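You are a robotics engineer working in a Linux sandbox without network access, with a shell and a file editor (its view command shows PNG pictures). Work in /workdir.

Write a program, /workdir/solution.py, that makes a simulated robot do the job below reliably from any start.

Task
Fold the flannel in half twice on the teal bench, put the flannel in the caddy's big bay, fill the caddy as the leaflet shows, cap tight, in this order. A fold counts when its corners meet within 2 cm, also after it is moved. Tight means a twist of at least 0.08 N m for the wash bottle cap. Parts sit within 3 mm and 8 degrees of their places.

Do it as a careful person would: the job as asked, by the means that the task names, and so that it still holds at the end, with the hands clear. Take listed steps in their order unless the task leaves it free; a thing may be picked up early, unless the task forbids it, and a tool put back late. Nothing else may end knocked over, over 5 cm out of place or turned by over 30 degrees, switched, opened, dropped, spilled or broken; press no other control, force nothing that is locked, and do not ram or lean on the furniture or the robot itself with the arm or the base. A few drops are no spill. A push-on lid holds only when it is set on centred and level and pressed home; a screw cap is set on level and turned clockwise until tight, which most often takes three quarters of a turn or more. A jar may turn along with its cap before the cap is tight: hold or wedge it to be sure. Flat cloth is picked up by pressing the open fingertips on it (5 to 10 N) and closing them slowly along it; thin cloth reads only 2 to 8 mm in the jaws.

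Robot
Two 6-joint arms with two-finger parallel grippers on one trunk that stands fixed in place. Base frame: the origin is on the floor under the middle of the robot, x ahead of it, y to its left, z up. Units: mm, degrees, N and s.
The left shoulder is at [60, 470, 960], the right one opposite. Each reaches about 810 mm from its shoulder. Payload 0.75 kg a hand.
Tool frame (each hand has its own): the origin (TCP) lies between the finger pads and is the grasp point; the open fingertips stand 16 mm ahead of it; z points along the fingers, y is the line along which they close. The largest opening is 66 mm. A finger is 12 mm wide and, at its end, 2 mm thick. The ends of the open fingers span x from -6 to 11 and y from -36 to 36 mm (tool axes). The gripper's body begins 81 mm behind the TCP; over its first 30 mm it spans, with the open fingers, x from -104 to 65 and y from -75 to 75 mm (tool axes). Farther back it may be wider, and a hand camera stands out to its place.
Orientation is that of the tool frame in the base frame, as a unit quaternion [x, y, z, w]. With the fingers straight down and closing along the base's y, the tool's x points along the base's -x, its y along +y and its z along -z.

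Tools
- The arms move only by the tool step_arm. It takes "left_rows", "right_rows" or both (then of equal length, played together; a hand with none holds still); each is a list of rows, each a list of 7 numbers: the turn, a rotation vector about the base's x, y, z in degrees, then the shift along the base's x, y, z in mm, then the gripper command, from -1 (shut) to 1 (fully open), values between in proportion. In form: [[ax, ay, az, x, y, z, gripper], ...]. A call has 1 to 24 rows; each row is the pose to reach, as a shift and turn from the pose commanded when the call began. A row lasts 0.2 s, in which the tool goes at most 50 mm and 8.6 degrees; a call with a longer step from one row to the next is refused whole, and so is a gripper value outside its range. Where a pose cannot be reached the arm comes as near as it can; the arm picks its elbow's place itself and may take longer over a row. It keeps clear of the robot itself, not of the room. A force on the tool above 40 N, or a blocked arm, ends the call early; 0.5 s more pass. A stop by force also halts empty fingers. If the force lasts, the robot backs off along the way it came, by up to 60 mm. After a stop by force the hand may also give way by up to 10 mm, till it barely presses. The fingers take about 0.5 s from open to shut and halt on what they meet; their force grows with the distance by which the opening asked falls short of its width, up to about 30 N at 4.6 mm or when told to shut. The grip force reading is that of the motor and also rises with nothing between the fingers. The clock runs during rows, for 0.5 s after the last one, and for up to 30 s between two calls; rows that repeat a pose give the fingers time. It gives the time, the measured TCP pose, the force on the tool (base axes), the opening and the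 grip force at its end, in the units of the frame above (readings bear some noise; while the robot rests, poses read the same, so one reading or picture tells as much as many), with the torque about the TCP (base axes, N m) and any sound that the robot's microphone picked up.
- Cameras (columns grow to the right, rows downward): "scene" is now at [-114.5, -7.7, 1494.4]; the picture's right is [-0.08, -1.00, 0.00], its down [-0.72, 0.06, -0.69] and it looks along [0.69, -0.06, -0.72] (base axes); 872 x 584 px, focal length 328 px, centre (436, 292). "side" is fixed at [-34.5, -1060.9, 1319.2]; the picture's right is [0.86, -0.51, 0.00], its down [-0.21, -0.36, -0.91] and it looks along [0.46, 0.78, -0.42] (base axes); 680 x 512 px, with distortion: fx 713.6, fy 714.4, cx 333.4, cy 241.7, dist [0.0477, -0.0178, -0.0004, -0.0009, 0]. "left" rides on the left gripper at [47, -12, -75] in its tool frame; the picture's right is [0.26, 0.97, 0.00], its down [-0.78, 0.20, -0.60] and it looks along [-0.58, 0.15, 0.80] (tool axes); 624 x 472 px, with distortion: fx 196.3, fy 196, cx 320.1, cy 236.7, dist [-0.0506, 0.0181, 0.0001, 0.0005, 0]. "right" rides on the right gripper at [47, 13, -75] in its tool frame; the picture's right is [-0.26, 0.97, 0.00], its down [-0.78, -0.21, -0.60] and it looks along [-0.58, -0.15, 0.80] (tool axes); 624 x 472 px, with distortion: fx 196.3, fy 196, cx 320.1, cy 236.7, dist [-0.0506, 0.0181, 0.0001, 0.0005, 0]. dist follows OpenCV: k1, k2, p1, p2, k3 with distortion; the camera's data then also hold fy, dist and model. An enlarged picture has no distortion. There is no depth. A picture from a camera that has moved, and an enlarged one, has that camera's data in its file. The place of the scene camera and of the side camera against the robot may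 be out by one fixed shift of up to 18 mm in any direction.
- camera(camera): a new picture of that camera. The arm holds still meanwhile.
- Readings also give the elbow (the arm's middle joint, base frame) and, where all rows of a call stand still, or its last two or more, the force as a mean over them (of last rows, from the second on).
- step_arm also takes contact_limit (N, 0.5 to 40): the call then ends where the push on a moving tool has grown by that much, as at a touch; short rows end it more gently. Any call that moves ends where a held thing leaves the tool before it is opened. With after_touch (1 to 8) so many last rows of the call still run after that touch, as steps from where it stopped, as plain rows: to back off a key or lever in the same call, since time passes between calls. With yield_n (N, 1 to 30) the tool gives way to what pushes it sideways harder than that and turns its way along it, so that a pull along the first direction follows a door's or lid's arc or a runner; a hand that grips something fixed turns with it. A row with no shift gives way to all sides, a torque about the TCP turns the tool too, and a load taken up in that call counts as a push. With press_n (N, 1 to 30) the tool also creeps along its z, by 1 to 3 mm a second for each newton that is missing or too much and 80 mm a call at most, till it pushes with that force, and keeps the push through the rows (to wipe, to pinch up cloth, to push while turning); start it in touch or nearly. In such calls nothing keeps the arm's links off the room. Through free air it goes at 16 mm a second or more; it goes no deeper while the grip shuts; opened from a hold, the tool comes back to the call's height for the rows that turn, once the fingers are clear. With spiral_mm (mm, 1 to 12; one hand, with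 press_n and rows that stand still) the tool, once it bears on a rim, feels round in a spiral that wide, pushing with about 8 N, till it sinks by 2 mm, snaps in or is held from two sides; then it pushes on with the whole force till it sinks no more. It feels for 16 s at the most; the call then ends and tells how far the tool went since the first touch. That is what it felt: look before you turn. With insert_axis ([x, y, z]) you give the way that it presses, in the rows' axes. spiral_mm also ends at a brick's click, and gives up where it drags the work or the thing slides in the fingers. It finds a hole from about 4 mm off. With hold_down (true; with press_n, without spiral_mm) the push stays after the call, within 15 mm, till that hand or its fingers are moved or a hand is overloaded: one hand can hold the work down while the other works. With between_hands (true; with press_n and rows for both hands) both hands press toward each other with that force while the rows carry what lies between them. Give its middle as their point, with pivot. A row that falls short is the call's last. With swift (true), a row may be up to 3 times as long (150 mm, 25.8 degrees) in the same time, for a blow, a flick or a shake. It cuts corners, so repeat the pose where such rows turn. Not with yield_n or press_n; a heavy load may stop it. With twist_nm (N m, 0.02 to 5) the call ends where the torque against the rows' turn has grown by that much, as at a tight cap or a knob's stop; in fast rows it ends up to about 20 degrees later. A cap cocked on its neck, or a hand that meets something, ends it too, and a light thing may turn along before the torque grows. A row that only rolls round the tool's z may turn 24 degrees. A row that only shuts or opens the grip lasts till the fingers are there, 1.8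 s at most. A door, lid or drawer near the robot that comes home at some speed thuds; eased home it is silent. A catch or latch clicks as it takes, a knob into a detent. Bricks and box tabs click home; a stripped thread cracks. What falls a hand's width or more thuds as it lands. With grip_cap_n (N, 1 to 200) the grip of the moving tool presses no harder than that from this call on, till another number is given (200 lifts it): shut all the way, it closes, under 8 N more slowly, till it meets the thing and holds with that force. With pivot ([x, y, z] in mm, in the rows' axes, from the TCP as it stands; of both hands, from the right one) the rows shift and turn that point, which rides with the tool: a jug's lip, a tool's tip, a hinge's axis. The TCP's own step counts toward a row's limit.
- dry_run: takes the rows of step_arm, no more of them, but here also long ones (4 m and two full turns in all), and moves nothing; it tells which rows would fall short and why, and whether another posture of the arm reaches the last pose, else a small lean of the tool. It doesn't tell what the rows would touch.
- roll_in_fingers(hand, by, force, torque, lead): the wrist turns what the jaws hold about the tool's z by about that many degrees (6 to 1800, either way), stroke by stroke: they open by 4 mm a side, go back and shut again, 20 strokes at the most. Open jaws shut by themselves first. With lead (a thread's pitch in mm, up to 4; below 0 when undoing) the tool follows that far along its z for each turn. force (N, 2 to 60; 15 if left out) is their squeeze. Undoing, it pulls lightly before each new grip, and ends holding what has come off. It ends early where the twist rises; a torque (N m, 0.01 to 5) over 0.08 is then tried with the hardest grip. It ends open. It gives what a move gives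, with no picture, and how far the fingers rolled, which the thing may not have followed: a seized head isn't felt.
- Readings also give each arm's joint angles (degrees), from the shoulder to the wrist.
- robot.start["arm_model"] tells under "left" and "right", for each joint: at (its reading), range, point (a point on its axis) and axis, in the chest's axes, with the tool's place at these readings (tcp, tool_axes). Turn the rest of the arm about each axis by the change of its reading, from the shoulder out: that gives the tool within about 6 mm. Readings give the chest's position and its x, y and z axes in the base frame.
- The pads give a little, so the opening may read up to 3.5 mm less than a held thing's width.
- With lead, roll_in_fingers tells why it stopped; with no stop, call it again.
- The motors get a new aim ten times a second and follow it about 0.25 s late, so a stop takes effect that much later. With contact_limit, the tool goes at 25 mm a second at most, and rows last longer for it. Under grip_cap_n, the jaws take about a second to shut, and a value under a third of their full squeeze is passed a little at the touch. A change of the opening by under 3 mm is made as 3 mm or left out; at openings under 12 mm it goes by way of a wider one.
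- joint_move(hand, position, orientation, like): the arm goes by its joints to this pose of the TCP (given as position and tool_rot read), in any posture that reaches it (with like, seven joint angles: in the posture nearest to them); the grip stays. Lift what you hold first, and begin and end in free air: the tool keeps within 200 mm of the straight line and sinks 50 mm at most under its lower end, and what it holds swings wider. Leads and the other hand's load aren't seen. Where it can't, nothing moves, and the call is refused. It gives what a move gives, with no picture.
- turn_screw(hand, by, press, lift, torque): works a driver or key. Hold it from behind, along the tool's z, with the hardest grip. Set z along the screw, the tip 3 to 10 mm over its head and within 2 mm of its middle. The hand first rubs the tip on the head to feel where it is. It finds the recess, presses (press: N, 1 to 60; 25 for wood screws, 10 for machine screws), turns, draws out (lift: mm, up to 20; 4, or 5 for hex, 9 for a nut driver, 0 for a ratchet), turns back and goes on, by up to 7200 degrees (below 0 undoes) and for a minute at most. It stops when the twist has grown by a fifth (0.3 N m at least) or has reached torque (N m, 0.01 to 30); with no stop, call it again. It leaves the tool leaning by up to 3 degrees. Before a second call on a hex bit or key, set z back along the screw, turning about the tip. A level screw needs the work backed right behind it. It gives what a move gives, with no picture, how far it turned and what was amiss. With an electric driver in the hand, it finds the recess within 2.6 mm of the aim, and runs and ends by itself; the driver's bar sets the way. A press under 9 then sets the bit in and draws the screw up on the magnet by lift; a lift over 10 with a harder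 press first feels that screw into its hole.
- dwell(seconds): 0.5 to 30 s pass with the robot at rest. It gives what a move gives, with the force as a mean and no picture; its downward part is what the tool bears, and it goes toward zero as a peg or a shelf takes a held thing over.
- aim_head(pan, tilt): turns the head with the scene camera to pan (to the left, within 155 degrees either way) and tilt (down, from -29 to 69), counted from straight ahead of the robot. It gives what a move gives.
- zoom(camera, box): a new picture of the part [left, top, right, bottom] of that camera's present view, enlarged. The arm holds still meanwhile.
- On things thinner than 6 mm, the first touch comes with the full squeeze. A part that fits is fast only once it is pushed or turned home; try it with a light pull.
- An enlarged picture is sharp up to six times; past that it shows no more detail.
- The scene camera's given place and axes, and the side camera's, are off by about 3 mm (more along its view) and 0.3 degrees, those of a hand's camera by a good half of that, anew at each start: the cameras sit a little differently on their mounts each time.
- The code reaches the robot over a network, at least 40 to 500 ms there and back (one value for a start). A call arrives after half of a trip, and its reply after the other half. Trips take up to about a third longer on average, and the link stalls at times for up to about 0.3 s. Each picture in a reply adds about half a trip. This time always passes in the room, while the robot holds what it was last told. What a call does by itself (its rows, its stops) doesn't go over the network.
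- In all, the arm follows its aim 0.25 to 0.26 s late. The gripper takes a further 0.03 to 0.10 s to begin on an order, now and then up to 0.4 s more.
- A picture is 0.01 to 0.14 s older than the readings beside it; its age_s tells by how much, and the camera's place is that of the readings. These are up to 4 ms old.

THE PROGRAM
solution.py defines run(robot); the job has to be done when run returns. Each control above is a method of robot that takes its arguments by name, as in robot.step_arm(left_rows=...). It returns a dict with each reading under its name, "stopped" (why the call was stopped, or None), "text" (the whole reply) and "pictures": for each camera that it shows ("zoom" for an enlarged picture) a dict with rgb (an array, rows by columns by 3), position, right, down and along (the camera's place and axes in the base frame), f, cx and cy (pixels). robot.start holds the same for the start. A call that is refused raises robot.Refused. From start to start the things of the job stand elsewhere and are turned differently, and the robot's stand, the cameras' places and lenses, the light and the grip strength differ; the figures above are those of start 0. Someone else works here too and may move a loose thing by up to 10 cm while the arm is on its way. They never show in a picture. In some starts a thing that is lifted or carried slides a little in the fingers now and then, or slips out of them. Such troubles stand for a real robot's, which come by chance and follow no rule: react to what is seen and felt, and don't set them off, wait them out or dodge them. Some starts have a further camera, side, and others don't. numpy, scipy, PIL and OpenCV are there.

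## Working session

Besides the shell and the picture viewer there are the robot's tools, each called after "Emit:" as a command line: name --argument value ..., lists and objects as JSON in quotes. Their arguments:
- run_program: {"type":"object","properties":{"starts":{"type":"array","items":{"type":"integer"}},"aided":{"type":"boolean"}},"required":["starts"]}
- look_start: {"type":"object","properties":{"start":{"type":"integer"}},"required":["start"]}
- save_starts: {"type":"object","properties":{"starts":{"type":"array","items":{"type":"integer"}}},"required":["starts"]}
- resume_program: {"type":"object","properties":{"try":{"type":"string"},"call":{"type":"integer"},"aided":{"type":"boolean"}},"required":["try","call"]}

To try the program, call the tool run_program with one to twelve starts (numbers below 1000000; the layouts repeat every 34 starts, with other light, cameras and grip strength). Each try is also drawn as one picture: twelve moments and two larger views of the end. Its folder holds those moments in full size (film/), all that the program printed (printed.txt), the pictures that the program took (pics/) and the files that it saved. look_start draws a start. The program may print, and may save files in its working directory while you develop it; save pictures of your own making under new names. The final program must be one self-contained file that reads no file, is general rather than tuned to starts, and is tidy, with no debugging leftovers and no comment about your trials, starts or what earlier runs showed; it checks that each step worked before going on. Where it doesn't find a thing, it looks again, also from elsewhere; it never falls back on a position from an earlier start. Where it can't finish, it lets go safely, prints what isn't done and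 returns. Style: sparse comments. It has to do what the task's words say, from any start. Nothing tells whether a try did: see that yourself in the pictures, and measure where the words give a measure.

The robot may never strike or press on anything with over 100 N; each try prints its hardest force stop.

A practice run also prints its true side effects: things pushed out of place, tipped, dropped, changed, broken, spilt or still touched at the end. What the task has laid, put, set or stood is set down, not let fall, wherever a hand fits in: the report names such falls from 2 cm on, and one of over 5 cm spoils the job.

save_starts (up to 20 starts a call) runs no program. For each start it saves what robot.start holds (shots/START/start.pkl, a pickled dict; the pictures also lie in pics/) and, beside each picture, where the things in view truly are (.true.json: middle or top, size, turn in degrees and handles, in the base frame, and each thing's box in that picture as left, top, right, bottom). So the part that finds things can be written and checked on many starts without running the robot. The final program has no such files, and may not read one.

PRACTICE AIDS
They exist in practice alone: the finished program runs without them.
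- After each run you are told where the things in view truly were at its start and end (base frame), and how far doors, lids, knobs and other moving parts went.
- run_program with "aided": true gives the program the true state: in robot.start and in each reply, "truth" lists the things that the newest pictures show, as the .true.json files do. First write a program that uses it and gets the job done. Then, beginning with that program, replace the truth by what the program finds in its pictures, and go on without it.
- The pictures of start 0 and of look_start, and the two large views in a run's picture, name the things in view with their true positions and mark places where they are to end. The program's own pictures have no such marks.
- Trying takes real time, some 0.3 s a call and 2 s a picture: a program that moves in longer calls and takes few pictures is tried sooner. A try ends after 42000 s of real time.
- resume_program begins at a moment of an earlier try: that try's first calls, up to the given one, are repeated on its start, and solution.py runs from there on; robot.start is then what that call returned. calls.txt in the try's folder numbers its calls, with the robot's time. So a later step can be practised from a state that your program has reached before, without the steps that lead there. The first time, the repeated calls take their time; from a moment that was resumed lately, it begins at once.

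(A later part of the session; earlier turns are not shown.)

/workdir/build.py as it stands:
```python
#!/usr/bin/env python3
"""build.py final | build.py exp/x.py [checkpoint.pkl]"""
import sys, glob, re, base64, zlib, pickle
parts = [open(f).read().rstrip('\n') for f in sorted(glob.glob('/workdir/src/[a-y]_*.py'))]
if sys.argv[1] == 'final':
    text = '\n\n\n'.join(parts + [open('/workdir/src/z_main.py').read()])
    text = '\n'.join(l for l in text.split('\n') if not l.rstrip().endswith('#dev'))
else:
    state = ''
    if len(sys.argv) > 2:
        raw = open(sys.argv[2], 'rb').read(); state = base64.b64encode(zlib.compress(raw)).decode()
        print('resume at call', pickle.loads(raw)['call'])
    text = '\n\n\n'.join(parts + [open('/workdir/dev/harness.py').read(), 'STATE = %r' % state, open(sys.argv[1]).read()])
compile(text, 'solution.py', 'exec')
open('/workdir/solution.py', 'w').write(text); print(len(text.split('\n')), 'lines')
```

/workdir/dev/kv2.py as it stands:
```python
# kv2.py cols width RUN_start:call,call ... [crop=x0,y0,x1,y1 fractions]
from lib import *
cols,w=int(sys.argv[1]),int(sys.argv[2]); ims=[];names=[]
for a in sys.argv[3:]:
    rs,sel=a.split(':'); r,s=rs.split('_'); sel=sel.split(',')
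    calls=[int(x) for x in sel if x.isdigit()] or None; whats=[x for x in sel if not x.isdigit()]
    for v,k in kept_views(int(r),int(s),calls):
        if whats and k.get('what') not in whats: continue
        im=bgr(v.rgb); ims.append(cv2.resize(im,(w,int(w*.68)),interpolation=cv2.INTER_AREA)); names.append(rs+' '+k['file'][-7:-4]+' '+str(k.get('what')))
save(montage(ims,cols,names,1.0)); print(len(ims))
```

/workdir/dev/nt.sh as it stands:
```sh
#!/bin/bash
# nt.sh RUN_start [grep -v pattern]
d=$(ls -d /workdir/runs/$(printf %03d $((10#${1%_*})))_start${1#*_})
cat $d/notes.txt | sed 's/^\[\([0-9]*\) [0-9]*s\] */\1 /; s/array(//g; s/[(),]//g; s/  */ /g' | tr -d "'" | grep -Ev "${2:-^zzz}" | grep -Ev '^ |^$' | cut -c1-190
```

```bash
cd /workdir; cat src/f_flannel.py; cat exp/v1.py; cat src/y_job.py src/z_main.py
```

```text
# ---------------------------------------------------------------- seeing the flannel

HALF = 151.5
SQUARE = np.array([[-1, 1, 0], [-1, -1, 0], [1, -1, 0], [1, 1, 0]], float)


def redness(view):
    way, strength, _ = tones(view)
    return strength * np.cos(way * DEG)


def cream(view, near):
    """How much each pixel looks like one of the flannel's cream lines."""
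    way, _, light = tones(view)
    red, ridge = redness(view), light - cv2.GaussianBlur(light, (0, 0), 7 * view.scale(near))
    return (np.clip(np.minimum(red - 0.24, 0.66 - red) / 0.08, 0, 1) * np.clip(ridge / 0.12, 0, 1)
            * (way < -12) * ~view.hidden).astype(np.float32)


def flannel_points(view, low, high, height, least=0.45, step=1.0):
    """The points of the bench's plan that the flannel covers within these bounds."""
    plan = Plan(low, high, step)
    red, valid = plan.warp(view, BENCH + height, redness(view))
    labels, count = ndimage.label(closed(ndimage.binary_opening((red > least) & valid), 7 / step))
    sizes = np.bincount(labels.ravel())[1:]
    points = plan.xy[labels == sizes.argmax() + 1] if count else np.zeros((0, 2))
    return np.c_[points, np.full(len(points), BENCH)]


class Outline:
    """The flannel's outline: its pose, half sizes, and corners from near left round by near right."""

    def __init__(self, points):
        middle, size, turn = cv2.minAreaRect(points[:, :2].astype(np.float32))
        local = apply(inv(flat_pose(*middle, wrap(turn, 90))), points)
        self.points, self.half = points, np.ptp(local, axis=0) / 2
        self.corners = points[(local @ SQUARE.T).argmax(0)]

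    @property
    def yaw(self):
        near_left, near_right, far_right, far_left = self.corners
        return heading(far_left + far_right - near_left - near_right + np.cross(near_left + far_left - near_right - far_right, UP))

    @property
    def T(self):
        return flat_pose(*self.corners.mean(0)[:2], self.yaw)

    def measures(self, along, across, within):
        return np.abs(2 * self.half[:2] - (along, across)).max() < within

    def complete(self):
        """Makes up, from the other three, a corner of the open flannel whose tip is hidden."""
        excess = self.corners.T @ (1, -1, 1, -1)
        for k in (0, 2):
            if excess @ unit(self.corners[k - 2] - self.corners[k]) > 3:
                self.corners[k] -= excess


def laid_on(ends, marks, T):
    """The level pose that lays two ends, which have the pose T within it, on these marks."""
    ends = apply(T, ends)
    turn = flat_pose(0, 0, heading(marks[0] - marks[1]) - heading(ends[0] - ends[1]), 0)
    return pose(marks.mean(0)) @ turn @ pose(-ends.mean(0))


def corner_in(view, guess, ahead, inward, height, inset):
    """Where the near edge and a side edge meet, going by their first centimetres; None if that does not show."""
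    points = flannel_points(view, guess - 70, guess + 70, height, step=0.7)
    if len(points) < 1000:
        return None
    a, b = points @ ahead, points @ inward
    tip = (a + b).argmin()
    near, side = a[np.abs(b - b[tip] - inset) < 6].min(), b[np.abs(a - a[tip] - 18) < 10].min()
    corner = ahead * near + inward * side + UP * BENCH
    beside = corner + UP * height + np.array([inset * inward - 4 * ahead, 18 * ahead - 4 * inward])
    return corner if norm(corner - guess) < 30 and view.sees(view.project(beside)).all() else None


class Pattern:
    """The open flannel's corners and cream lines in its own frame. They show where a layer lies, either side up."""

    def __init__(self, view, outline):
        self.T = outline.T
        plan = Plan(outline.corners.min(0), outline.corners.max(0), 2.5)
        lines = plan.xy[plan.warp(view, BENCH + 2, cream(view, outline.T[:3, 3]))[0] > 0.6]
        self.corners = apply(inv(self.T), outline.corners)
        self.lines = apply(inv(self.T), np.c_[lines, np.full(len(lines), BENCH)])
        across = apply(inv(self.T), outline.points)
        across = across[np.abs(across[:, 0]) < 8, 1]
        self.middles = np.array([[0, across.max(), 0], [0, across.min(), 0]])

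    def patch(self, low, high):
        lines = self.lines[((self.lines[:, :2] > low) & (self.lines[:, :2] < high)).all(1)]
        return lines[::len(lines) // 400 + 1]

    def find(self, view, guess, low, high, reach=22.0):
        """The pose, near guess, of the flat patch between these bounds, and how much of its lines shows there."""
        points = apply(guess, self.patch(low, high))
        middle = points.mean(0)
        like = cv2.GaussianBlur(cream(view, middle), (0, 0), 1.5 * view.scale(middle))
        best, step = np.zeros(3), vec(reach, reach, 8 * DEG)
        for count in (6, 2, 2, 2, 2):
            step = step / count
            draws = best + lattice((-count,) * 3, (count,) * 3, 1) * step
            turned = (points - middle)[:, :2] @ (1, 1j) * np.exp(1j * draws[:, 2:]) + draws[:, :2] @ [[1], [1j]]
            pixels = view.project(middle + np.stack([turned.real, turned.imag, np.zeros(turned.shape)], -1))
            scores = (view.pick(like, pixels) * view.sees(pixels, 0)).mean(1)
            best = draws[scores.argmax()]
        return pose(middle + np.r_[best[:2], 0], rot(UP * best[2])) @ pose(-middle) @ guess, float(scores.max())
V = dict(inset=3, width=42, force=6, pin=131, lift=52, back=14, press=70, iron=0)

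def snap(job, what='look'):
    cloth_note(job, job.scene(widened(apply(job.bay, [(0, 130, 0)]), 130)), what)

def cross(self, outline):
    left, right = self.hands
    ahead, inward = toward(outline.yaw), toward(outline.yaw + 90)
    pin, crease = outline.corners[3] - 36 * ahead - 26 * inward, outline.corners[1:3].mean(0) + V['inset'] * inward
    way = self.bay[:3, 1] * (V['pin'] - apply(inv(self.bay), pin)[1])
    pin = pin - ahead * np.clip(1.4 * (norm((pin + way - left.shoulder)[:2]) - 718), 0, 40)
    facings = {left: left.bearing(pin + way) - 10, right: right.bearing(crease) + 10}

    def at(arm, p, height):
        return level_pose(arm, above(p, height), facings[arm], 38 if arm is left else 30)

    self.travel(at(left, pin, 50), arm=left, width=30)
    self.travel(at(right, crease, 50), arm=right, width=V['width'])
    go({left: [at(left, pin, 16)], right: [at(right, crease, 26)]}, speed=60, trim=True)
    self.press([left], 13, 6, 3)
    keep_view(right.look(widened(crease[None], 60)), what='hand')
    self.press([right], 24, V['force'], 3)
    keep_view(right.look(widened(crease[None], 60)), what='hand')
    self.gather([right])
    keep_view(right.look(widened(crease[None], 60)), what='hand')
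    right.go(at(right, crease + 8 * inward, 30), at(right, crease + 20 * inward, V['lift']), speed=50)
    note('  crease', right.width); snap(self)
    if right.width < 1.2:
        return self.let_be()
    go({left: [at(left, pin + way * s, 3) for s in (0.55, 1)],
        right: [at(right, crease + way * s + slack * inward, height) for s, slack, height in ((0.55, 20, V['lift']), (1, 12, 30))]}, speed=50)
    snap(self)
    right.set_width(42, 3)
    start = apply(self.bay, (apply(inv(self.bay), crease)[0] + 12, V['press'], 0))
    right.go(shifted(right.aim, 22 * UP), speed=60)
    go({left: [at(left, pin + way + V['back'] * inward, 3)], right: [level_pose(right, above(start, 45), 78, 37)]}, speed=50)
    snap(self)
    right.go(level_pose(right, above(start, 25), 78, 37), speed=50, trim=True)
    self.press([right], 14, 5, 3)
    left.go(shifted(left.aim, 50 * UP), speed=60)
    self.draw_in(start, apply(self.bay, (12, -58, 0)), 37)
    snap(self)

def experiment(job):
    outline, _ = job.packet()
    cross(job, outline)
# ---------------------------------------------------------------- the job

class Job(Folding):
    def steps(self):
        return [("make out the bench", self.get_ready), ("fold the flannel", self.first_fold),
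                ("fold it again", self.second_fold), ("put it in the big bay", self.stow),
                ("fill the caddy", self.fill), ("screw the cap on tight", self.cap_bottle)]

    def attempt(self, step):
        """Runs a step. Returns what kept it from working, if anything did."""
        try:
            step()
        except (Trouble, self.robot.Refused, ValueError, np.linalg.LinAlgError) as trouble:
            note('TROUBLE', traceback.format_exc())  #dev
            return trouble
        return None

    def do(self, steps):
        for k, (_, step) in enumerate(steps):
            trouble = self.attempt(step)
            if trouble:
                print(f"Not done: {'; '.join(name for name, _ in steps[k:])} ({trouble})")
                break
        for step in (self.unload, self.let_be, self.park_both):
            self.attempt(step)
def run(robot):
    job = Job(robot)
    job.do(job.steps())
```

```bash
cd /workdir; cat src/b_arm.py src/e_room.py
```

```text
# ---------------------------------------------------------------- arms

JOINTS = [0, 1, 3, 4, 5, 6]
LINKS, REACH = 606.0, 597.0
WRIST = 200.0
TIP = 16.0
OPEN = 66.0
STIFFNESS = vec(250e3, 500e3, 400e3, 60e3, 150e3, 20e3)
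# Unknowns of an arm: joint zeros, foot shift and turn, camera mount shift and turn, sag.
DOUBT = np.r_[[2 * DEG] * 6, 11, 11, 5, [0.35 * DEG] * 3, [0.5] * 3, [0.25 * DEG] * 3, [0.3 * DEG] * 2]


class Arm:
    """One arm, moved in the bench's frame. It learns how its readings differ from where it truly is."""

    def __init__(self, robot, side):
        self.robot, self.side, self.reply = robot, side, robot.start
        model = robot.start["arm_model"][side]
        chest = np.array(robot.start["chest position"], float)
        self.home = np.radians(model["at"])[JOINTS]
        self.limits = np.radians(model["range"])[JOINTS]
        self.points = np.array(model["point"], float)[JOINTS] + chest
        self.axes = unit(np.array(model["axis"], float)[JOINTS])
        self.tool = pose(np.array(model["tcp"]) + chest, square_up(np.array(model["tool_axes"]).T))
        self.shoulder = self.points[1]
        self.error = np.zeros(len(DOUBT))
        self.error_cov = np.diag(DOUBT ** 2)
        self.sightings = []
        self.grip = 1.0
        self.take(robot.start)
        self.wide = View(robot.start["pictures"][side])
        self.mounts, self.lenses = [inv(self.read) @ self.wide.told], []
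        self.lens = self.mounts[0]
        self.find_fingers(self.wide)
        self.rest()

    def _chain(self, q):
        R, t = np.eye(3), np.zeros(3)
        points, axes = np.zeros((6, 3)), np.zeros((6, 3))
        for j in range(6):
            points[j], axes[j] = R @ self.points[j] + t, R @ self.axes[j]
            turn = rot(axes[j] * (q[j] - self.home[j]))
            R, t = turn @ R, turn @ (t - points[j]) + points[j]
        T = pose(t, R) @ self.tool
        return T, np.r_[np.cross(axes, T[:3, 3] - points).T, axes.T], points

    def _true(self, q, error=None):
        e = self.error if error is None else error
        T, J, points = self._chain(q)
        out = [norm((points[4] - points[j])[:2]) / 500 for j in (1, 2)]
        T, J, _ = self._chain(q + e[:6] + np.r_[0, e[18:20] * out, 0, 0, 0])
        foot = pose(self.shoulder + e[6:9], rot(e[9:12])) @ pose(-self.shoulder)
        return foot @ T, J

    def _solve(self, T, q, forward):
        for _ in range(30):
            now, J = forward(q)[:2]
            miss = gap(T, now) * vec(1, 1, 1, 200, 200, 200)
            if norm(miss) < 0.01:
                break
            J = J * vec(1, 1, 1, 200, 200, 200)[:, None]
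            step = np.linalg.solve(J.T @ J + 4 * np.eye(6), J.T @ miss)
            q = q + step * min(1, 0.4 / np.abs(step).max())
            q[2] = max(q[2], 19 * DEG)
        return q

    def take(self, reply):
        self.reply = reply
        x, y, z, w = unit(self.value("tool_rot"))
        R = rot(unit(vec(x, y, z)) * 2 * np.arctan2(norm(vec(x, y, z)), w))
        self.read = pose(self.value("position"), R)
        self.q = self._solve(self.read, np.radians(self.value("joint angles"))[JOINTS], self._chain)

    def value(self, name):
        return np.array(self.reply[f"{self.side}_{name}"], float)

    @property
    def T(self):
        return self._true(self.q)[0] @ inv(self._chain(self.q)[0]) @ self.read

    @property
    def facing(self):
        return facing_of(self.aim)

    @property
    def roll(self):
        return wrap(self.facing - self.bearing(self.aim[:3, 3]))

    @property
    def width(self):
        return float(self.value("width"))

    def stretch(self, T):
        """How far beyond reach this tool pose lies (negative: within). Low down, the shoulder's range shortens it."""
        to = apply(T, (0, 0, -WRIST)) - self.shoulder - self.error[6:9]
        kink = 77.2 * DEG - self.limits[1, 1] - self.error[1] - np.arcsin(to[2] / norm(to))
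        return norm(to) - min(REACH, LINKS * np.cos(max(kink, 0)))

    def bend(self, T):
        """By how many degrees the wrist is bent in this tool pose: in all, and downward."""
        to = apply(T, (0, 0, -WRIST)) - self.shoulder
        rise = np.arcsin(to[2] / norm(to)) - np.arccos(min(norm(to) / LINKS, 1))
        along, under = (T[:3, 2] @ (toward(heading(to)) * np.cos(a) + UP * np.sin(a)) for a in (rise, rise - np.pi / 2))
        return np.degrees(np.arccos(along)), np.degrees(np.arctan2(under, along))

    def bearing(self, p):
        return heading(np.asarray(p)[:2] - self.shoulder[:2])

    # Seeing

    def _camera(self, q, error):
        return self._true(q, error)[0] @ self.lens @ pose(error[12:15], rot(error[15:18]))

    def _camera_slopes(self, q):
        T = self._camera(q, self.error)
        return T, np.stack([gap(self._camera(q, self.error + d), T) / d.sum()
                            for d in np.diag(DOUBT * 0.01)], 1)

    def camera_cov(self):
        H = self._camera_slopes(self.q)[1]
        return H @ self.error_cov @ H.T + spread(0.5, 0.15)

    def placed(self, view):
        view.tool = self.T
        view.T = view.tool @ self.lens @ pose(self.error[12:15], rot(self.error[15:18]))
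        return view

    def look(self, around=None):
        """A picture from the hand, enlarged about these points if any are given."""
        if around is None:
            picture = self.robot.camera(camera=self.side)["pictures"][self.side]
        else:
            box = self.placed(copy.copy(self.wide)).box_about(around)
            picture = self.robot.zoom(camera=self.side, box=box)["pictures"]["zoom"]
        view = View(picture)
        self.mounts = self.mounts[-30:] + [inv(self.read) @ view.told]
        self.read = view.told @ inv(mean_pose(self.mounts))
        self.q = self._solve(self.read, self.q, self._chain)
        self.placed(view)
        for side in (-1, 1):
            for part in FINGER:
                view.hide(apply(view.tool, (part + vec(0, self.width / 2, 0)) * vec(1, side, 1)))
        return view

    def find_fingers(self, view):
        lens = fit_fingers(view, mean_pose(self.mounts), self.width)
        if lens is not None:
            self.lenses.append(lens)
            self.lens = mean_pose(self.lenses)

    def learn(self, camera, cov):
        """Takes in that the camera, at the present joint readings, truly stands at this pose."""
        self.sightings.append((self.q.copy(), camera, np.linalg.inv(cov + spread(0.3, 0.08))))
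        for _ in range(3):
            A, b = np.diag(DOUBT ** -2), -self.error / DOUBT ** 2
            for q, seen, weight in self.sightings:
                T, H = self._camera_slopes(q)
                miss = gap(seen, T)
                weight = weight / (1 + (miss @ weight @ miss / 60 if _ else 0))
                A, b = A + H.T @ weight @ H, b + H.T @ weight @ miss
            self.error_cov = np.linalg.inv(A)
            self.error = self.error + self.error_cov @ b
        self.aim = self._true(self.goal)[0]

    # Moving

    def _lead(self, q):
        """How far each joint's command has to lead it: by its sag, by its friction on the side it moves to,
        and by what it gives under the tool's downward push."""
        T, J, points = self._chain(q)
        out = norm(((T[:3, 3] + points[4]) / 2 - self.shoulder)[:2])
        low = vec(-0.32, 0.1 - 0.0042 * out, -0.92, -0.04, -0.17, -0.2)
        high = vec(0.3, 0.28 - 0.0014 * out, -0.14, 0.08, 0.12, 0.25)
        return ((high + low) + self.trend * (high - low)) / 2 * DEG + self.bias - self.push * J[2] / STIFFNESS

    def rest(self):
        """Takes the arm to be held just where it is, as it is after a stop."""
        self.trend, self.bias, self.push, self.adrift = np.zeros(6), np.zeros(6), 0.0, True
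        self.command, self.aim, self.goal = self._chain(self.q + self._lead(self.q))[0], self.T, self.q

    def sync(self):
        """In free air: sets the commanded pose outright, if a stop has left it unknown."""
        if not self.adrift:
            return
        self.rest()
        T = self.command
        half = rotvec_of(T[:3, :3]) / 2
        quaternion = np.r_[unit(half) * np.sin(norm(half)), np.cos(norm(half))]
        try:
            self.take(self.robot.joint_move(hand=self.side, position=T[:3, 3].tolist(), orientation=quaternion.tolist(),
                                             like=self.value("joint angles").tolist()))
        except self.robot.Refused:
            return
        self.aim, self.goal, self.adrift = self.T, self.q, False

    def commands(self, path, trim=False):
        """The commands that take the tool along these poses. With trim, the last move's miss is made up for."""
        q, commands = self.q, []
        if path[-1][2, 3] > self.aim[2, 3] + 8:
            self.push = 0.0
        for T in path:
            goal = self._solve(T, q, self._true)
            trend = np.clip(self.trend + (goal - q) / (0.08 * DEG), -1, 1)
            if trim and not commands:
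                gain = np.where(trend * self.trend > 0, 1.0, 0.55) * vec(0.7, 0.7, 0.65, 0.45, 0.45, 0.45)
                self.bias = np.clip(self.bias + gain * (self.goal - q), -1.5 * DEG, 1.5 * DEG)
            self.bias = self.bias * np.exp(-np.abs(goal - q).max() / (40 * DEG))
            q, self.trend = goal, trend
            commands.append(self.holding(q))
        self.aim, self.goal = path[-1], q
        return commands

    def holding(self, q):
        aim = q + self._lead(q)
        aim[2] = max(aim[2], 15 * DEG)
        return self._chain(aim)[0]

    def follow(self, path, width=None, trim=False, **options):
        """Plays tool poses, one a row."""
        play({self: (self.commands(path, trim), self.grip_for(width))}, **options)

    def grip_for(self, width):
        return self.grip if width is None else np.clip(np.asarray(width) / 33 - 1, -1, 1)

    def go(self, *stops, **options):
        go({self: stops}, **options)

    def raised(self, T, height):
        """T lifted to at least this height over the bench, and drawn in if it has to be."""
        T = shifted(T, UP * max(BENCH + height - T[2, 3], 0))
        while self.stretch(T) > 0:
            T = shifted(T, -2 * toward(self.bearing(T[:3, 3])))
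        return T

    def arc(self, start, end, step=130.0):
        """Poses from start to end on an arc about the shoulder, so as to stay within reach and not wind the wrist up."""
        def unswung(T):
            way = self.bearing(T[:3, 3])
            turn = rot(UP * -way * DEG)
            roll = wrap(facing_of(T) - way)
            return vec(way, roll), pose(turn @ (T[:3, 3] - self.shoulder), rot(UP * -roll * DEG) @ turn @ T[:3, :3])

        (a, A), (b, B) = unswung(start), unswung(end)
        count = int(max(norm(end[:3, 3] - start[:3, 3]), 3 * abs(b - a)[1], 200 * norm(gap(B, A)[3:])) / step) + 1
        poses = []
        for s in np.linspace(0, 1, count + 1):
            (way, roll), T = (a + (b - a) * s) * DEG, nudged(A, gap(B, A) * s)
            poses.append(self.raised(pose(self.shoulder + rot(UP * way) @ T[:3, 3], rot(UP * (way + roll)) @ T[:3, :3]), -99))
        return poses[:-1] + [end]

    def swing(self, T, speed=230.0, **options):
        self.go(*self.arc(self.aim, T)[1:], speed=speed, **options)

    def settle(self, T, point=(0, 0, 0), within=0.8, depth=1.2, turn=1.0, tries=6):
        """Corrects the pose until this point of the tool lies so near to where T would have it."""
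        for left in range(tries, -1, -1):
            now = self.T
            miss, twist = apply(T, point) - apply(now, point), gap(T, now)[3:]
            near = norm(miss[:2]) <= within and abs(miss[2]) <= depth and norm(twist) <= turn * DEG
            note('   settle', miss, twist / DEG)  #dev
            if near or not left:
                return near
            R = rot(twist * np.clip(2 * norm(twist) / (turn * DEG) - 1, 0, 1)) @ now[:3, :3]
            miss[2] *= np.clip(2 * abs(miss[2]) / depth - 1, 0, 1)
            goal = pose(apply(now, point) + miss - R @ np.asarray(point, float), R)
            self.follow([goal], trim=True)

    def set_width(self, width, rows=1, **options):
        set_widths([self], width, rows, **options)


def play(moves, **options):
    """Sends commanded poses and grips, the same number for each arm."""
    arms = list(moves)
    count = len(moves[arms[0]][0])
    rows = {arm: [] for arm in arms}
    last = {arm: arm.command for arm in arms}
    for k in range(count):
        steps = {arm: gap(moves[arm][0][k], last[arm]) for arm in arms}
        parts = int(max(max(norm(d[:3]) / 49, norm(d[3:]) / (8.4 * DEG)) for d in steps.values())) + 1
        for arm in arms:
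            grip = np.broadcast_to(moves[arm][1], count)[k]
            rows[arm] += [(nudged(last[arm], steps[arm] * (i + 1) / parts), grip) for i in range(parts)]
            last[arm] = moves[arm][0][k]
    for first in range(0, len(rows[arms[0]]), 24):
        call = {}
        for arm in arms:
            batch = [(gap(T, arm.command), grip) for T, grip in rows[arm][first:first + 24]]
            call[f"{arm.side}_rows"] = [[float(v) for v in (*np.degrees(d[3:]), *d[:3], grip)] for d, grip in batch]
        reply = arms[0].robot.step_arm(**call, **options)
        stop = reply["stopped"] or next((name for name in reply if "out of reach" in name), None)
        for arm in arms:
            arm.take(reply)
            arm.command, arm.grip = rows[arm][first:first + 24][-1]
            if norm(gap(arm.command, arm.read) * vec(1, 1, 1, 200, 200, 200)) > 70:
                stop = stop or f"the {arm.side} hand did not get there"
        if stop:
            for arm in arms:
                arm.rest()
            raise Stopped(stop)


def go(stops, speed=200.0, width=None, trim=False, **options):
    """Moves each arm in straight lines through its tool poses, in step, easing out at the last."""
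    paths = {arm: [arm.aim] for arm in stops}
    legs = list(zip(*stops.values()))
    for leg in legs:
        steps = {arm: gap(T, paths[arm][-1]) for arm, T in zip(stops, leg)}
        shift, turn = (max(norm(d[part]) for d in steps.values()) for part in (slice(3), slice(3, 6)))
        count = int(max(shift / (0.2 * speed), turn / (min(7.5, speed / 15) * DEG))) + 1
        shares = np.arange(1, count + 1) / count
        if leg is legs[-1] and max(shift, 200 * turn) / count > 10:
            shares = np.r_[shares[:-1], 1 - 0.4 / count, 1 - 0.12 / count, 1 - 0.02 / count, 1]
        for arm, path in paths.items():
            path += [nudged(path[-1], steps[arm] * s) for s in shares]
    play({arm: (arm.commands(path[1:], trim), arm.grip_for(width)) for arm, path in paths.items()}, **options)


def set_widths(arms, width, rows=1, **options):
    """Moves the fingers, over so many rows, with the arms still."""
    play({arm: ([arm.command] * rows, np.linspace(arm.grip, arm.grip_for(width), rows + 1)[1:])
          for arm in arms}, **options)
# ---------------------------------------------------------------- keeping clear

def lattice(low, high, step):
    axes = [np.linspace(a, b, int((b - a) / step + 1.6)) for a, b in zip(low, high)]
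    return np.stack(np.meshgrid(*axes), -1).reshape(-1, 3)


def hand_points(width):
    """Points over the fingers and over the side of the gripper's body that faces them, in the tool frame."""
    finger = np.concatenate([lattice((-2 - 0.35 * d, 0.085 * d, TIP - d), (9 + 0.27 * d, min(3 + 0.44 * d, 28), TIP - d), 8)
                             for d in (0, 5, 10, 16, 23, 31, 40, 50, 60, 72)]) + vec(0, width / 2, 0)
    return np.concatenate([finger, finger * vec(1, -1, 1), lattice((-19, -76, -90), (19, 76, -73), 16),
                           lattice((19, -27, -90), (64, 27, -70), 14), lattice((-116, -22, -125), (-40, 22, -92), 19)])


class Solid:
    """A prism on a rounded rectangle, along the z of T."""

    def __init__(self, T, a, b, low, high, rounding=0.0):
        self.back, self.core, self.span, self.rounding = inv(T), vec(a, b) - rounding, (low, high), rounding

    def distance(self, points):
        p = apply(self.back, points)
        out = np.abs(p[..., :2]) - self.core
        side = np.linalg.norm(np.maximum(out, 0), axis=-1) + np.minimum(out.max(-1), 0) - self.rounding
        over = np.maximum(self.span[0] - p[..., 2], p[..., 2] - self.span[1])
        return np.where((side > 0) & (over > 0), np.hypot(side, over), np.maximum(side, over))


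def clearance(poses, points, solids):
    """For each pose of these points, their least distance from the solids."""
    poses = np.asarray(poses)
    moved = np.einsum("nij,pj->npi", poses[:, :3, :3], points) + poses[:, None, :3, 3]
    reach = np.linalg.norm(points, axis=1).max() + 30
    least = np.full(len(poses), 30.0)
    for solid in solids:
        near = solid.distance(poses[:, :3, 3]) < reach
        if near.any():
            least[near] = np.minimum(least[near], solid.distance(moved[near]).min(1))
    return least


def caddy_solids(caddy):
    solids = [Solid(caddy @ pose((low + high) / 2 * vec(1, 1, 0)), *(high - low)[:2] / 2, -20, high[2])
              for low, high in SOLIDS]
    return solids + [Solid(caddy @ pose(at * vec(1, 1, 0)), radius, radius, 0, top, radius)
                     for at, radius, top in ((SHORT_PEG, 3.5, 31), (TALL_PEG, 3.5, 43), (SOCKET, 11.5, 28))]


def part_solids(kind, T):
    solids = []
    for piece in kind.pieces:
        a, b = piece[:, :2].max(0)
        solids.append(Solid(T, a, b, piece[:, 2].min(), piece[:, 2].max(), a if abs(piece[:, :2]).sum(1).max() < 1.5 * a
                            and abs(a - b) < 1 else 2))
    return solids


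PAGE = box_corners((0, -210, 0), (0, 210, 297))


def spot_leaflet(view, caddy):
    """The pose of the page that leans behind the caddy, counted from the middle of its foot; None if it does not show."""
    plan = Plan(caddy[:2, 3] + (170, -300), caddy[:2, 3] + (400, 300), 3.0)
    _, strength, light = (plan.warp(view, BENCH, tone)[0] for tone in tones(view))
    white = ndimage.binary_opening(closed((light > 0) & (strength > 0.12) & (strength < 0.45), 2), iterations=2)
    labels, count = ndimage.label(white)
    sizes = ndimage.sum(white, labels, range(count + 1))
    if sizes.max() < 1000:
        return None
    points = plan.xy[labels == sizes.argmax()]
    foot = np.array([points[points[:, 1] == y].min(0) for y in np.unique(points[:, 1])])
    lines = [(np.sum(np.abs(foot @ toward(yaw)[:2] - near) < 4), yaw, near) for yaw in range(-20, 21)
             for near in [np.percentile(foot @ toward(yaw)[:2], 15) + 1]]
    _, yaw, near = max(lines)
    turn = flat_pose(0, 0, yaw)
    local = points @ turn[:2, :2]
    end = local[local[:, 0] < near + 20, 1].min()
    return turn @ pose((near, end + 210, 0), rot((0, 27 * DEG, 0)))
```

```bash
cd /workdir; ls; ls dev exp | head -150
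```

```text
build.py
dev
exp
mont.py
pics
runs
shots
show.py
solution.py
src
start0
tmp
tools_m.py
dev:
ba.pkl
ba.py
cad.py
calls.py
cc.py
corners.py
cw.py
dry.py
ed.py
em.py
em2.py
fits.py
fl0.py
fl1.py
fl2.py
fl3.py
geo0.py
harness.py
hem.py
hh.py
kin0.py
kv.py
kv2.py
lay.py
leaf.py
lib.py
nt.sh
ov.py
p0.py
p1.py
p2.py
p3.py
p4.py
p5.py
p6.py
p7.py
p8.py
p9.py
pinpath.py
q2.py
q3.py
q4.py
q5.py
stiff.py
sum.py
t1.py
t2.py
t3.py
t4.py
t5.py
t53.py
t6.py
x.py
zc.py

exp:
all.py
c1.py
c10.py
c2.py
c3.py
c4.py
c5.py
c6.py
c7.py
c8.py
c9.py
cal.py
common.py
e1.py
e2.py
e3.py
f1.py
f2.py
f3.py
f4.py
f5.py
f6.py
f7.py
f8.py
g1.py
g2.py
h1.py
p1.py
p2.py
p3.py
q1.py
q2.py
q3.py
q4.py
q5.py
q6.py
q7.py
r1.py
s1.py
v1.py
x1.py
x2.py
x3.py
x4.py
y1.py
y2.py
y3.py
y4.py
```

```bash
cd /workdir; sed -i '1s/.*/V = dict(inset=12, width=42, force=6, pin=128, lift=52, back=42, press=78, iron=0)/' exp/v1.py; ./build.py exp/v1.py runs/058_start7/ck_beside.pkl; cat dev/harness.py; cat dev/corners.py
```

```text
resume at call 191
2279 lines
# ---- dev harness (never in the final file)
import pickle, time, base64, zlib, traceback
np.set_printoptions(linewidth=200, suppress=True, precision=2)
_NOTES = []
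class Logged:
    def __init__(s, robot, first=0):
        s._r = robot; s.n = first; s.start = robot.start; s.Refused = robot.Refused; s.log = [(first, 'start', {}, s._slim(robot.start))]
        s.truth = {}; s._truth(robot.start); s.clock = robot.start.get('clock', 0)
    def _truth(s, r):
        t = r.get('truth')
        if t: s.last_truth = t
    def _slim(s, r):
        r = dict(r); r['pictures'] = {k: {a: b for a, b in p.items() if a != 'rgb'} for k, p in (r.get('pictures') or {}).items()}
        return r
    def __getattr__(s, name):
        f = getattr(s._r, name)
        def call(**kw):
            r = f(**kw); s.n += 1; s.log.append((s.n, name, kw, s._slim(r))); s._truth(r); s.clock = r.get('clock', s.clock)
            if r.get('stopped'): note('STOP', r['stopped'])
            if 'ound' in r.get('text', '') and r.get('sound'): note('SOUND', r.get('sound'))
            return r
        return call
_ROBOT = [None]
def note(*a):
    r = _ROBOT[0]
    line = ('[%d %.0fs] ' % (r.n, r.clock) if r else '') + ' '.join(('%.2f' % x) if isinstance(x, float) else str(x) for x in a)
    _NOTES.append(line)
    if r is None: print(line)
    else:
        with open('notes.txt', 'a') as f: f.write(line + '\n')
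KEPT = ('Part', 'Solid', 'Pattern')
def _plain(o):
    if isinstance(o, View): return ('__view__', {k: v for k, v in o.__dict__.items() if k not in ('rgb', 'hidden')})
    if type(o).__name__ in KEPT: return ('__obj__', type(o).__name__, _plain(o.__dict__))
    if isinstance(o, dict): return {k: _plain(v) for k, v in o.items() if k not in ('robot', 'pictures', 'dev_at')}
    if type(o) in (list, tuple): return type(o)(_plain(v) for v in o)
    if type(o).__name__ == 'Arm': return ('__arm__', o.side)
    return o
def checkpoint(job, name):
    if _ROBOT[0] is None: return
    st = dict(call=job.robot.n, job=_plain(job.__dict__), left=_plain(job.left.__dict__), right=_plain(job.right.__dict__))
    pickle.dump(st, open('ck_%s.pkl' % name, 'wb')); note('CHECKPOINT', name)
def restore(robot, st):
    job = Job.__new__(Job); arms = {side: Arm.__new__(Arm) for side in ('left', 'right')}
    def back(o):
        if type(o) is tuple and len(o) > 1 and isinstance(o[0], str):
            if o[0] == '__arm__': return arms[o[1]]
            if o[0] == '__view__':
                v = View.__new__(View); v.__dict__.update(o[1]); v.hidden = np.zeros(v.size[::-1].astype(int), bool); return v
            if o[0] == '__obj__':
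                c = globals()[o[1]]; v = c.__new__(c); v.__dict__.update(back(o[2])); return v
        if isinstance(o, dict): return {k: back(v) for k, v in o.items()}
        if type(o) in (list, tuple): return type(o)(back(v) for v in o)
        return o
    for side, a in arms.items(): a.adrift = False; a.push = 0.0; a.__dict__.update(back(st[side])); a.robot = robot
    job.__dict__.update(back(st['job'])); job.robot = robot
    job.__dict__.setdefault('area', job.caddy[:3, 3].copy())
    if isinstance(job.leaflet, Solid): job.leaflet = inv(job.leaflet.back) @ pose((-87, 0, 0))
    job.__dict__.setdefault('load', None)
    job.__dict__.setdefault('parts', [Part(name) for name in KINDS for _ in range(2 if name == 'adapter' else 1)])
    job.__dict__.setdefault('pattern', None); job.hands = job.left, job.right
    for p in job.parts: p.__dict__.setdefault('fallen', False)
    return job
def keep(name, **things):
    pickle.dump(_plain(things), open('%s.pkl' % name, 'wb'))
def keep_view(view, **more):
    if _ROBOT[0] is None: return
    d = dict(view.__dict__); d['hidden'] = zlib.compress(np.packbits(d['hidden']).tobytes()); d['jpg'] = cv2.imencode('.png', d.pop('rgb'))[1]
    pickle.dump(dict(view=('__view__', d), truth=_ROBOT[0].__dict__.get('last_truth'), **_plain(more)), open('view_%03d.pkl' % _ROBOT[0].n, 'wb'))
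def true_thing(robot, name):
    return [t for t in robot.__dict__.get('last_truth', []) if t['name'] == name]
def run(robot):
    st = pickle.loads(zlib.decompress(base64.b64decode(STATE))) if STATE else None
    robot = Logged(robot, st['call'] if st else 0); _ROBOT[0] = robot; t0 = time.time()
    try:
        experiment(restore(robot, st) if st else Job(robot))
    except Exception:
        note(traceback.format_exc()); print(traceback.format_exc()[-150:])
    note('END wall', time.time() - t0, 'cpu', time.process_time())
    pickle.dump(robot.log, open('log.pkl', 'wb'))
def tip_height(arm):
    return min(apply(arm.T, (x, y * arm.width / 2, TIP))[2] for x in (-2, 10) for y in (-1, 1)) - BENCH
def cloth_note(job, view, what, **more):
    keep_view(view, what=what, **more)
    f = true_thing(job.robot, 'flannel'); c = true_thing(job.robot, 'record care caddy')
    if c: job.off = np.r_[job.caddy[:2, 3] - c[0]['centre'][:2], 0]
    if not f: return
    P = np.array(f[0]['own_corners']) + getattr(job, 'off', 0) - UP * BENCH
    D = np.linalg.norm(P[:, None] - P[None], axis=2)
    note('   TRUE', what, np.round(P).astype(int).tolist(), 'top', f[0]['top_z'] - BENCH, 'AB %.0f DC %.0f max %.0f' % (D[0, 3], D[1, 2], D.max()))
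"""corners.py RUN_start ...: true corners relative to B, in the cloth's frame (p: outward along fold-1 direction, q: outward along fold-2 direction, z)"""
from lib import *
import re,ast
for spec in sys.argv[1:]:
    r,s=spec.split('_'); d=run_dir(int(r),int(s)); print('==',spec)
    for f in sorted(glob.glob(d+'/view_*.pkl')):
        k=pickle.load(open(f,'rb'))
        if k.get('what') not in ('flannel','packet','unrolled','pressed','patted','look'): continue
        t=[t for t in k.get('truth') or [] if t['name']=='flannel']
        if not t: continue
        t=t[0]; A,D,C,B=P=np.array(t['own_corners']); c=np.array(t['centre'])
        if norm(A-B)>150: continue
        if norm(B-C)>150:
            q=unit((B-C)*(1,1,0)); p=np.cross(q,UP); p*=np.sign(p@((B+C)/2-c))
            print(f[-7:-4],'%-9s'%k['what'],'A-B',np.round([(A-B)@p,(A-B)@q,A[2]-B[2]]).astype(int),' D-C',np.round([(D-C)@p,-(D-C)@q,D[2]-C[2]]).astype(int))
        else:
            e=unit((P.mean(0)-c)*(1,1,0)); p=rot(UP*-45*DEG)@e; q=rot(UP*45*DEG)@e
            F=np.array([p,q,UP]); Dm=np.linalg.norm(P[:,None]-P[None],axis=2); D2=np.linalg.norm((P[:,None]-P[None])[...,:2],axis=2)
            print(f[-7:-4],'%-9s'%k['what'],*[n+str(np.round(F@(X-B)).astype(int)).replace('[','[ ').replace('  ',' ').ljust(15) for n,X in zip('ADC',(A,D,C))],'zB %.0f max %.0f (2d %.0f)'%(B[2]-BENCH,Dm.max(),D2.max()))
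```

Emit:
resume_program --try "058_start7" --call 191 --aided true

```text
start 7: the program ran to its end; ended at 380 s after 28 calls; force stops 0; side effects: none; picture: runs/074_start7/film.png
truly, at the start (base frame, mm): flannel middle [402.0, 266.0, 741.0], its own corners [[246.0, 423.0, 741.0], [245.0, 121.0, 741.0], [549.0, 115.0, 741.0], [549.0, 417.0, 743.0]], 100% lying open; teal bench top [520.0, 80.0, 740.0], turned -90.0 degrees; caddy's big bay top [451.0, -70.0, 748.0], turned -90.0 degrees; velvet record brush middle [242.0, -269.0, 758.0], turned -115.0 degrees; record wash bottle middle [383.0, -223.0, 780.0], turned -107.0 degrees; record weight middle [517.0, -308.0, 758.0], turned -141.0 degrees; spindle adapter middle [575.0, -392.0, 749.0], turned -51.0 degrees; spindle adapter middle [320.0, -273.0, 749.0], turned -163.0 degrees; stylus brush middle [401.0, -404.0, 760.0], turned 43.0 degrees; wash bottle cap middle [670.0, -215.0, 749.0], turned -3.0 degrees; brush stand middle [495.0, -235.0, 749.0], turned 180.0 degrees; record care caddy middle [385.0, -70.0, 761.0], turned -90.0 degrees
truly, at the end (base frame, mm): flannel middle [458.0, -69.0, 752.0], its own corners [[532.0, 3.0, 751.0], [532.0, 8.0, 759.0], [534.0, -8.0, 760.0], [524.0, 0.0, 749.0]], 27% lying open; teal bench top [520.0, 80.0, 740.0], turned -90.0 degrees; caddy's big bay top [451.0, -71.0, 748.0], turned -90.0 degrees; velvet record brush middle [242.0, -269.0, 758.0], turned -115.0 degrees; record wash bottle middle [383.0, -223.0, 780.0], turned -107.0 degrees; record weight middle [517.0, -308.0, 758.0], turned -141.0 degrees; spindle adapter middle [575.0, -392.0, 749.0], turned -51.0 degrees; spindle adapter middle [320.0, -273.0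, 749.0], turned -163.0 degrees; stylus brush middle [401.0, -404.0, 760.0], turned 43.0 degrees; wash bottle cap middle [670.0, -215.0, 749.0], turned -3.0 degrees; brush stand middle [495.0, -235.0, 749.0], turned 180.0 degrees; record care caddy middle [385.0, -71.0, 761.0], turned -90.0 degrees; leaflet middle [698.0, 66.0, 873.0], turned -88.0 degrees
```

```bash
cd /workdir/dev; python3 corners.py 074_7; ./nt.sh 074_7 settle; python3 kv2.py 3 520 74_7:look
```

```text
== 074_7
192 packet    A[ 7 6 2]        D[ 7 16 10]      C[ 7 7 12]       zB 1 max 20 (2d 17)
205 look      A[ 9 6 1]        D[ 7 17 3]       C[ 3 8 16]       zB 1 max 18 (2d 18)
207 look      A[ 7 6 1]        D[ 5 17 3]       C[ 2 10 15]      zB 1 max 18 (2d 17)
211 look      A[ 8 5 1]        D[ 5 17 4]       C[ 4 9 11]       zB 1 max 18 (2d 18)
219 look      A[ 8 3 2]        D[ 8 8 10]       C[ 10 -8 11]     zB 9 max 17 (2d 16)
192 follow 0.92 903 [-0.05 0. 0.02 -0.02 0.02 0. ]
192 packet 0.5004976 [[-73.0 298.0] [-92.0 157.0] [60.0 137.0] [65.0 286.0]] [159.79 151.73] -5.51 70.76
192 TRUE packet [[522 207 3] [523 217 11] [522 208 13] [514 202 1]] top 23.00 AB 10 DC 9 max 20
196 press [left 2.4 push 6.0 f 5.1 [-4.9 2.1]]
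198 press [right 2.1 push 6.0 f 4.4 [-7.1 -8.6]]
199 press [right 1.6 push 7.6 f 3.6 [-1.6 -1.3]]
200 press [right 0.6 push 10.0 f 3.8 [2. 2.5]]
204 crease 2.70
205 TRUE look [[525 206 2] [524 217 4] [520 209 17] [516 201 1]] top 71.00 AB 10 DC 16 max 18
207 TRUE look [[524 74 2] [523 85 4] [519 79 16] [516 69 1]] top 65.00 AB 9 DC 14 max 18
211 TRUE look [[526 114 2] [524 126 5] [523 118 12] [518 109 1]] top 40.00 AB 9 DC 11 max 18
213 press [right 11.0 push 5.0 f 2.4 [-2.4 -3.9]]
214 press [right 10.7 push 7.6 f 3.4 [-1.6 -2.3]]
215 press [right 10.2 push 9.2 f 2.8 [-3.9 -3.9]]
219 TRUE look [[534 2 11] [534 7 19] [536 -9 20] [526 -1 9]] top 31.00 AB 9 DC 16 max 17
219 END wall 162.72 cpu 2.10
4
```

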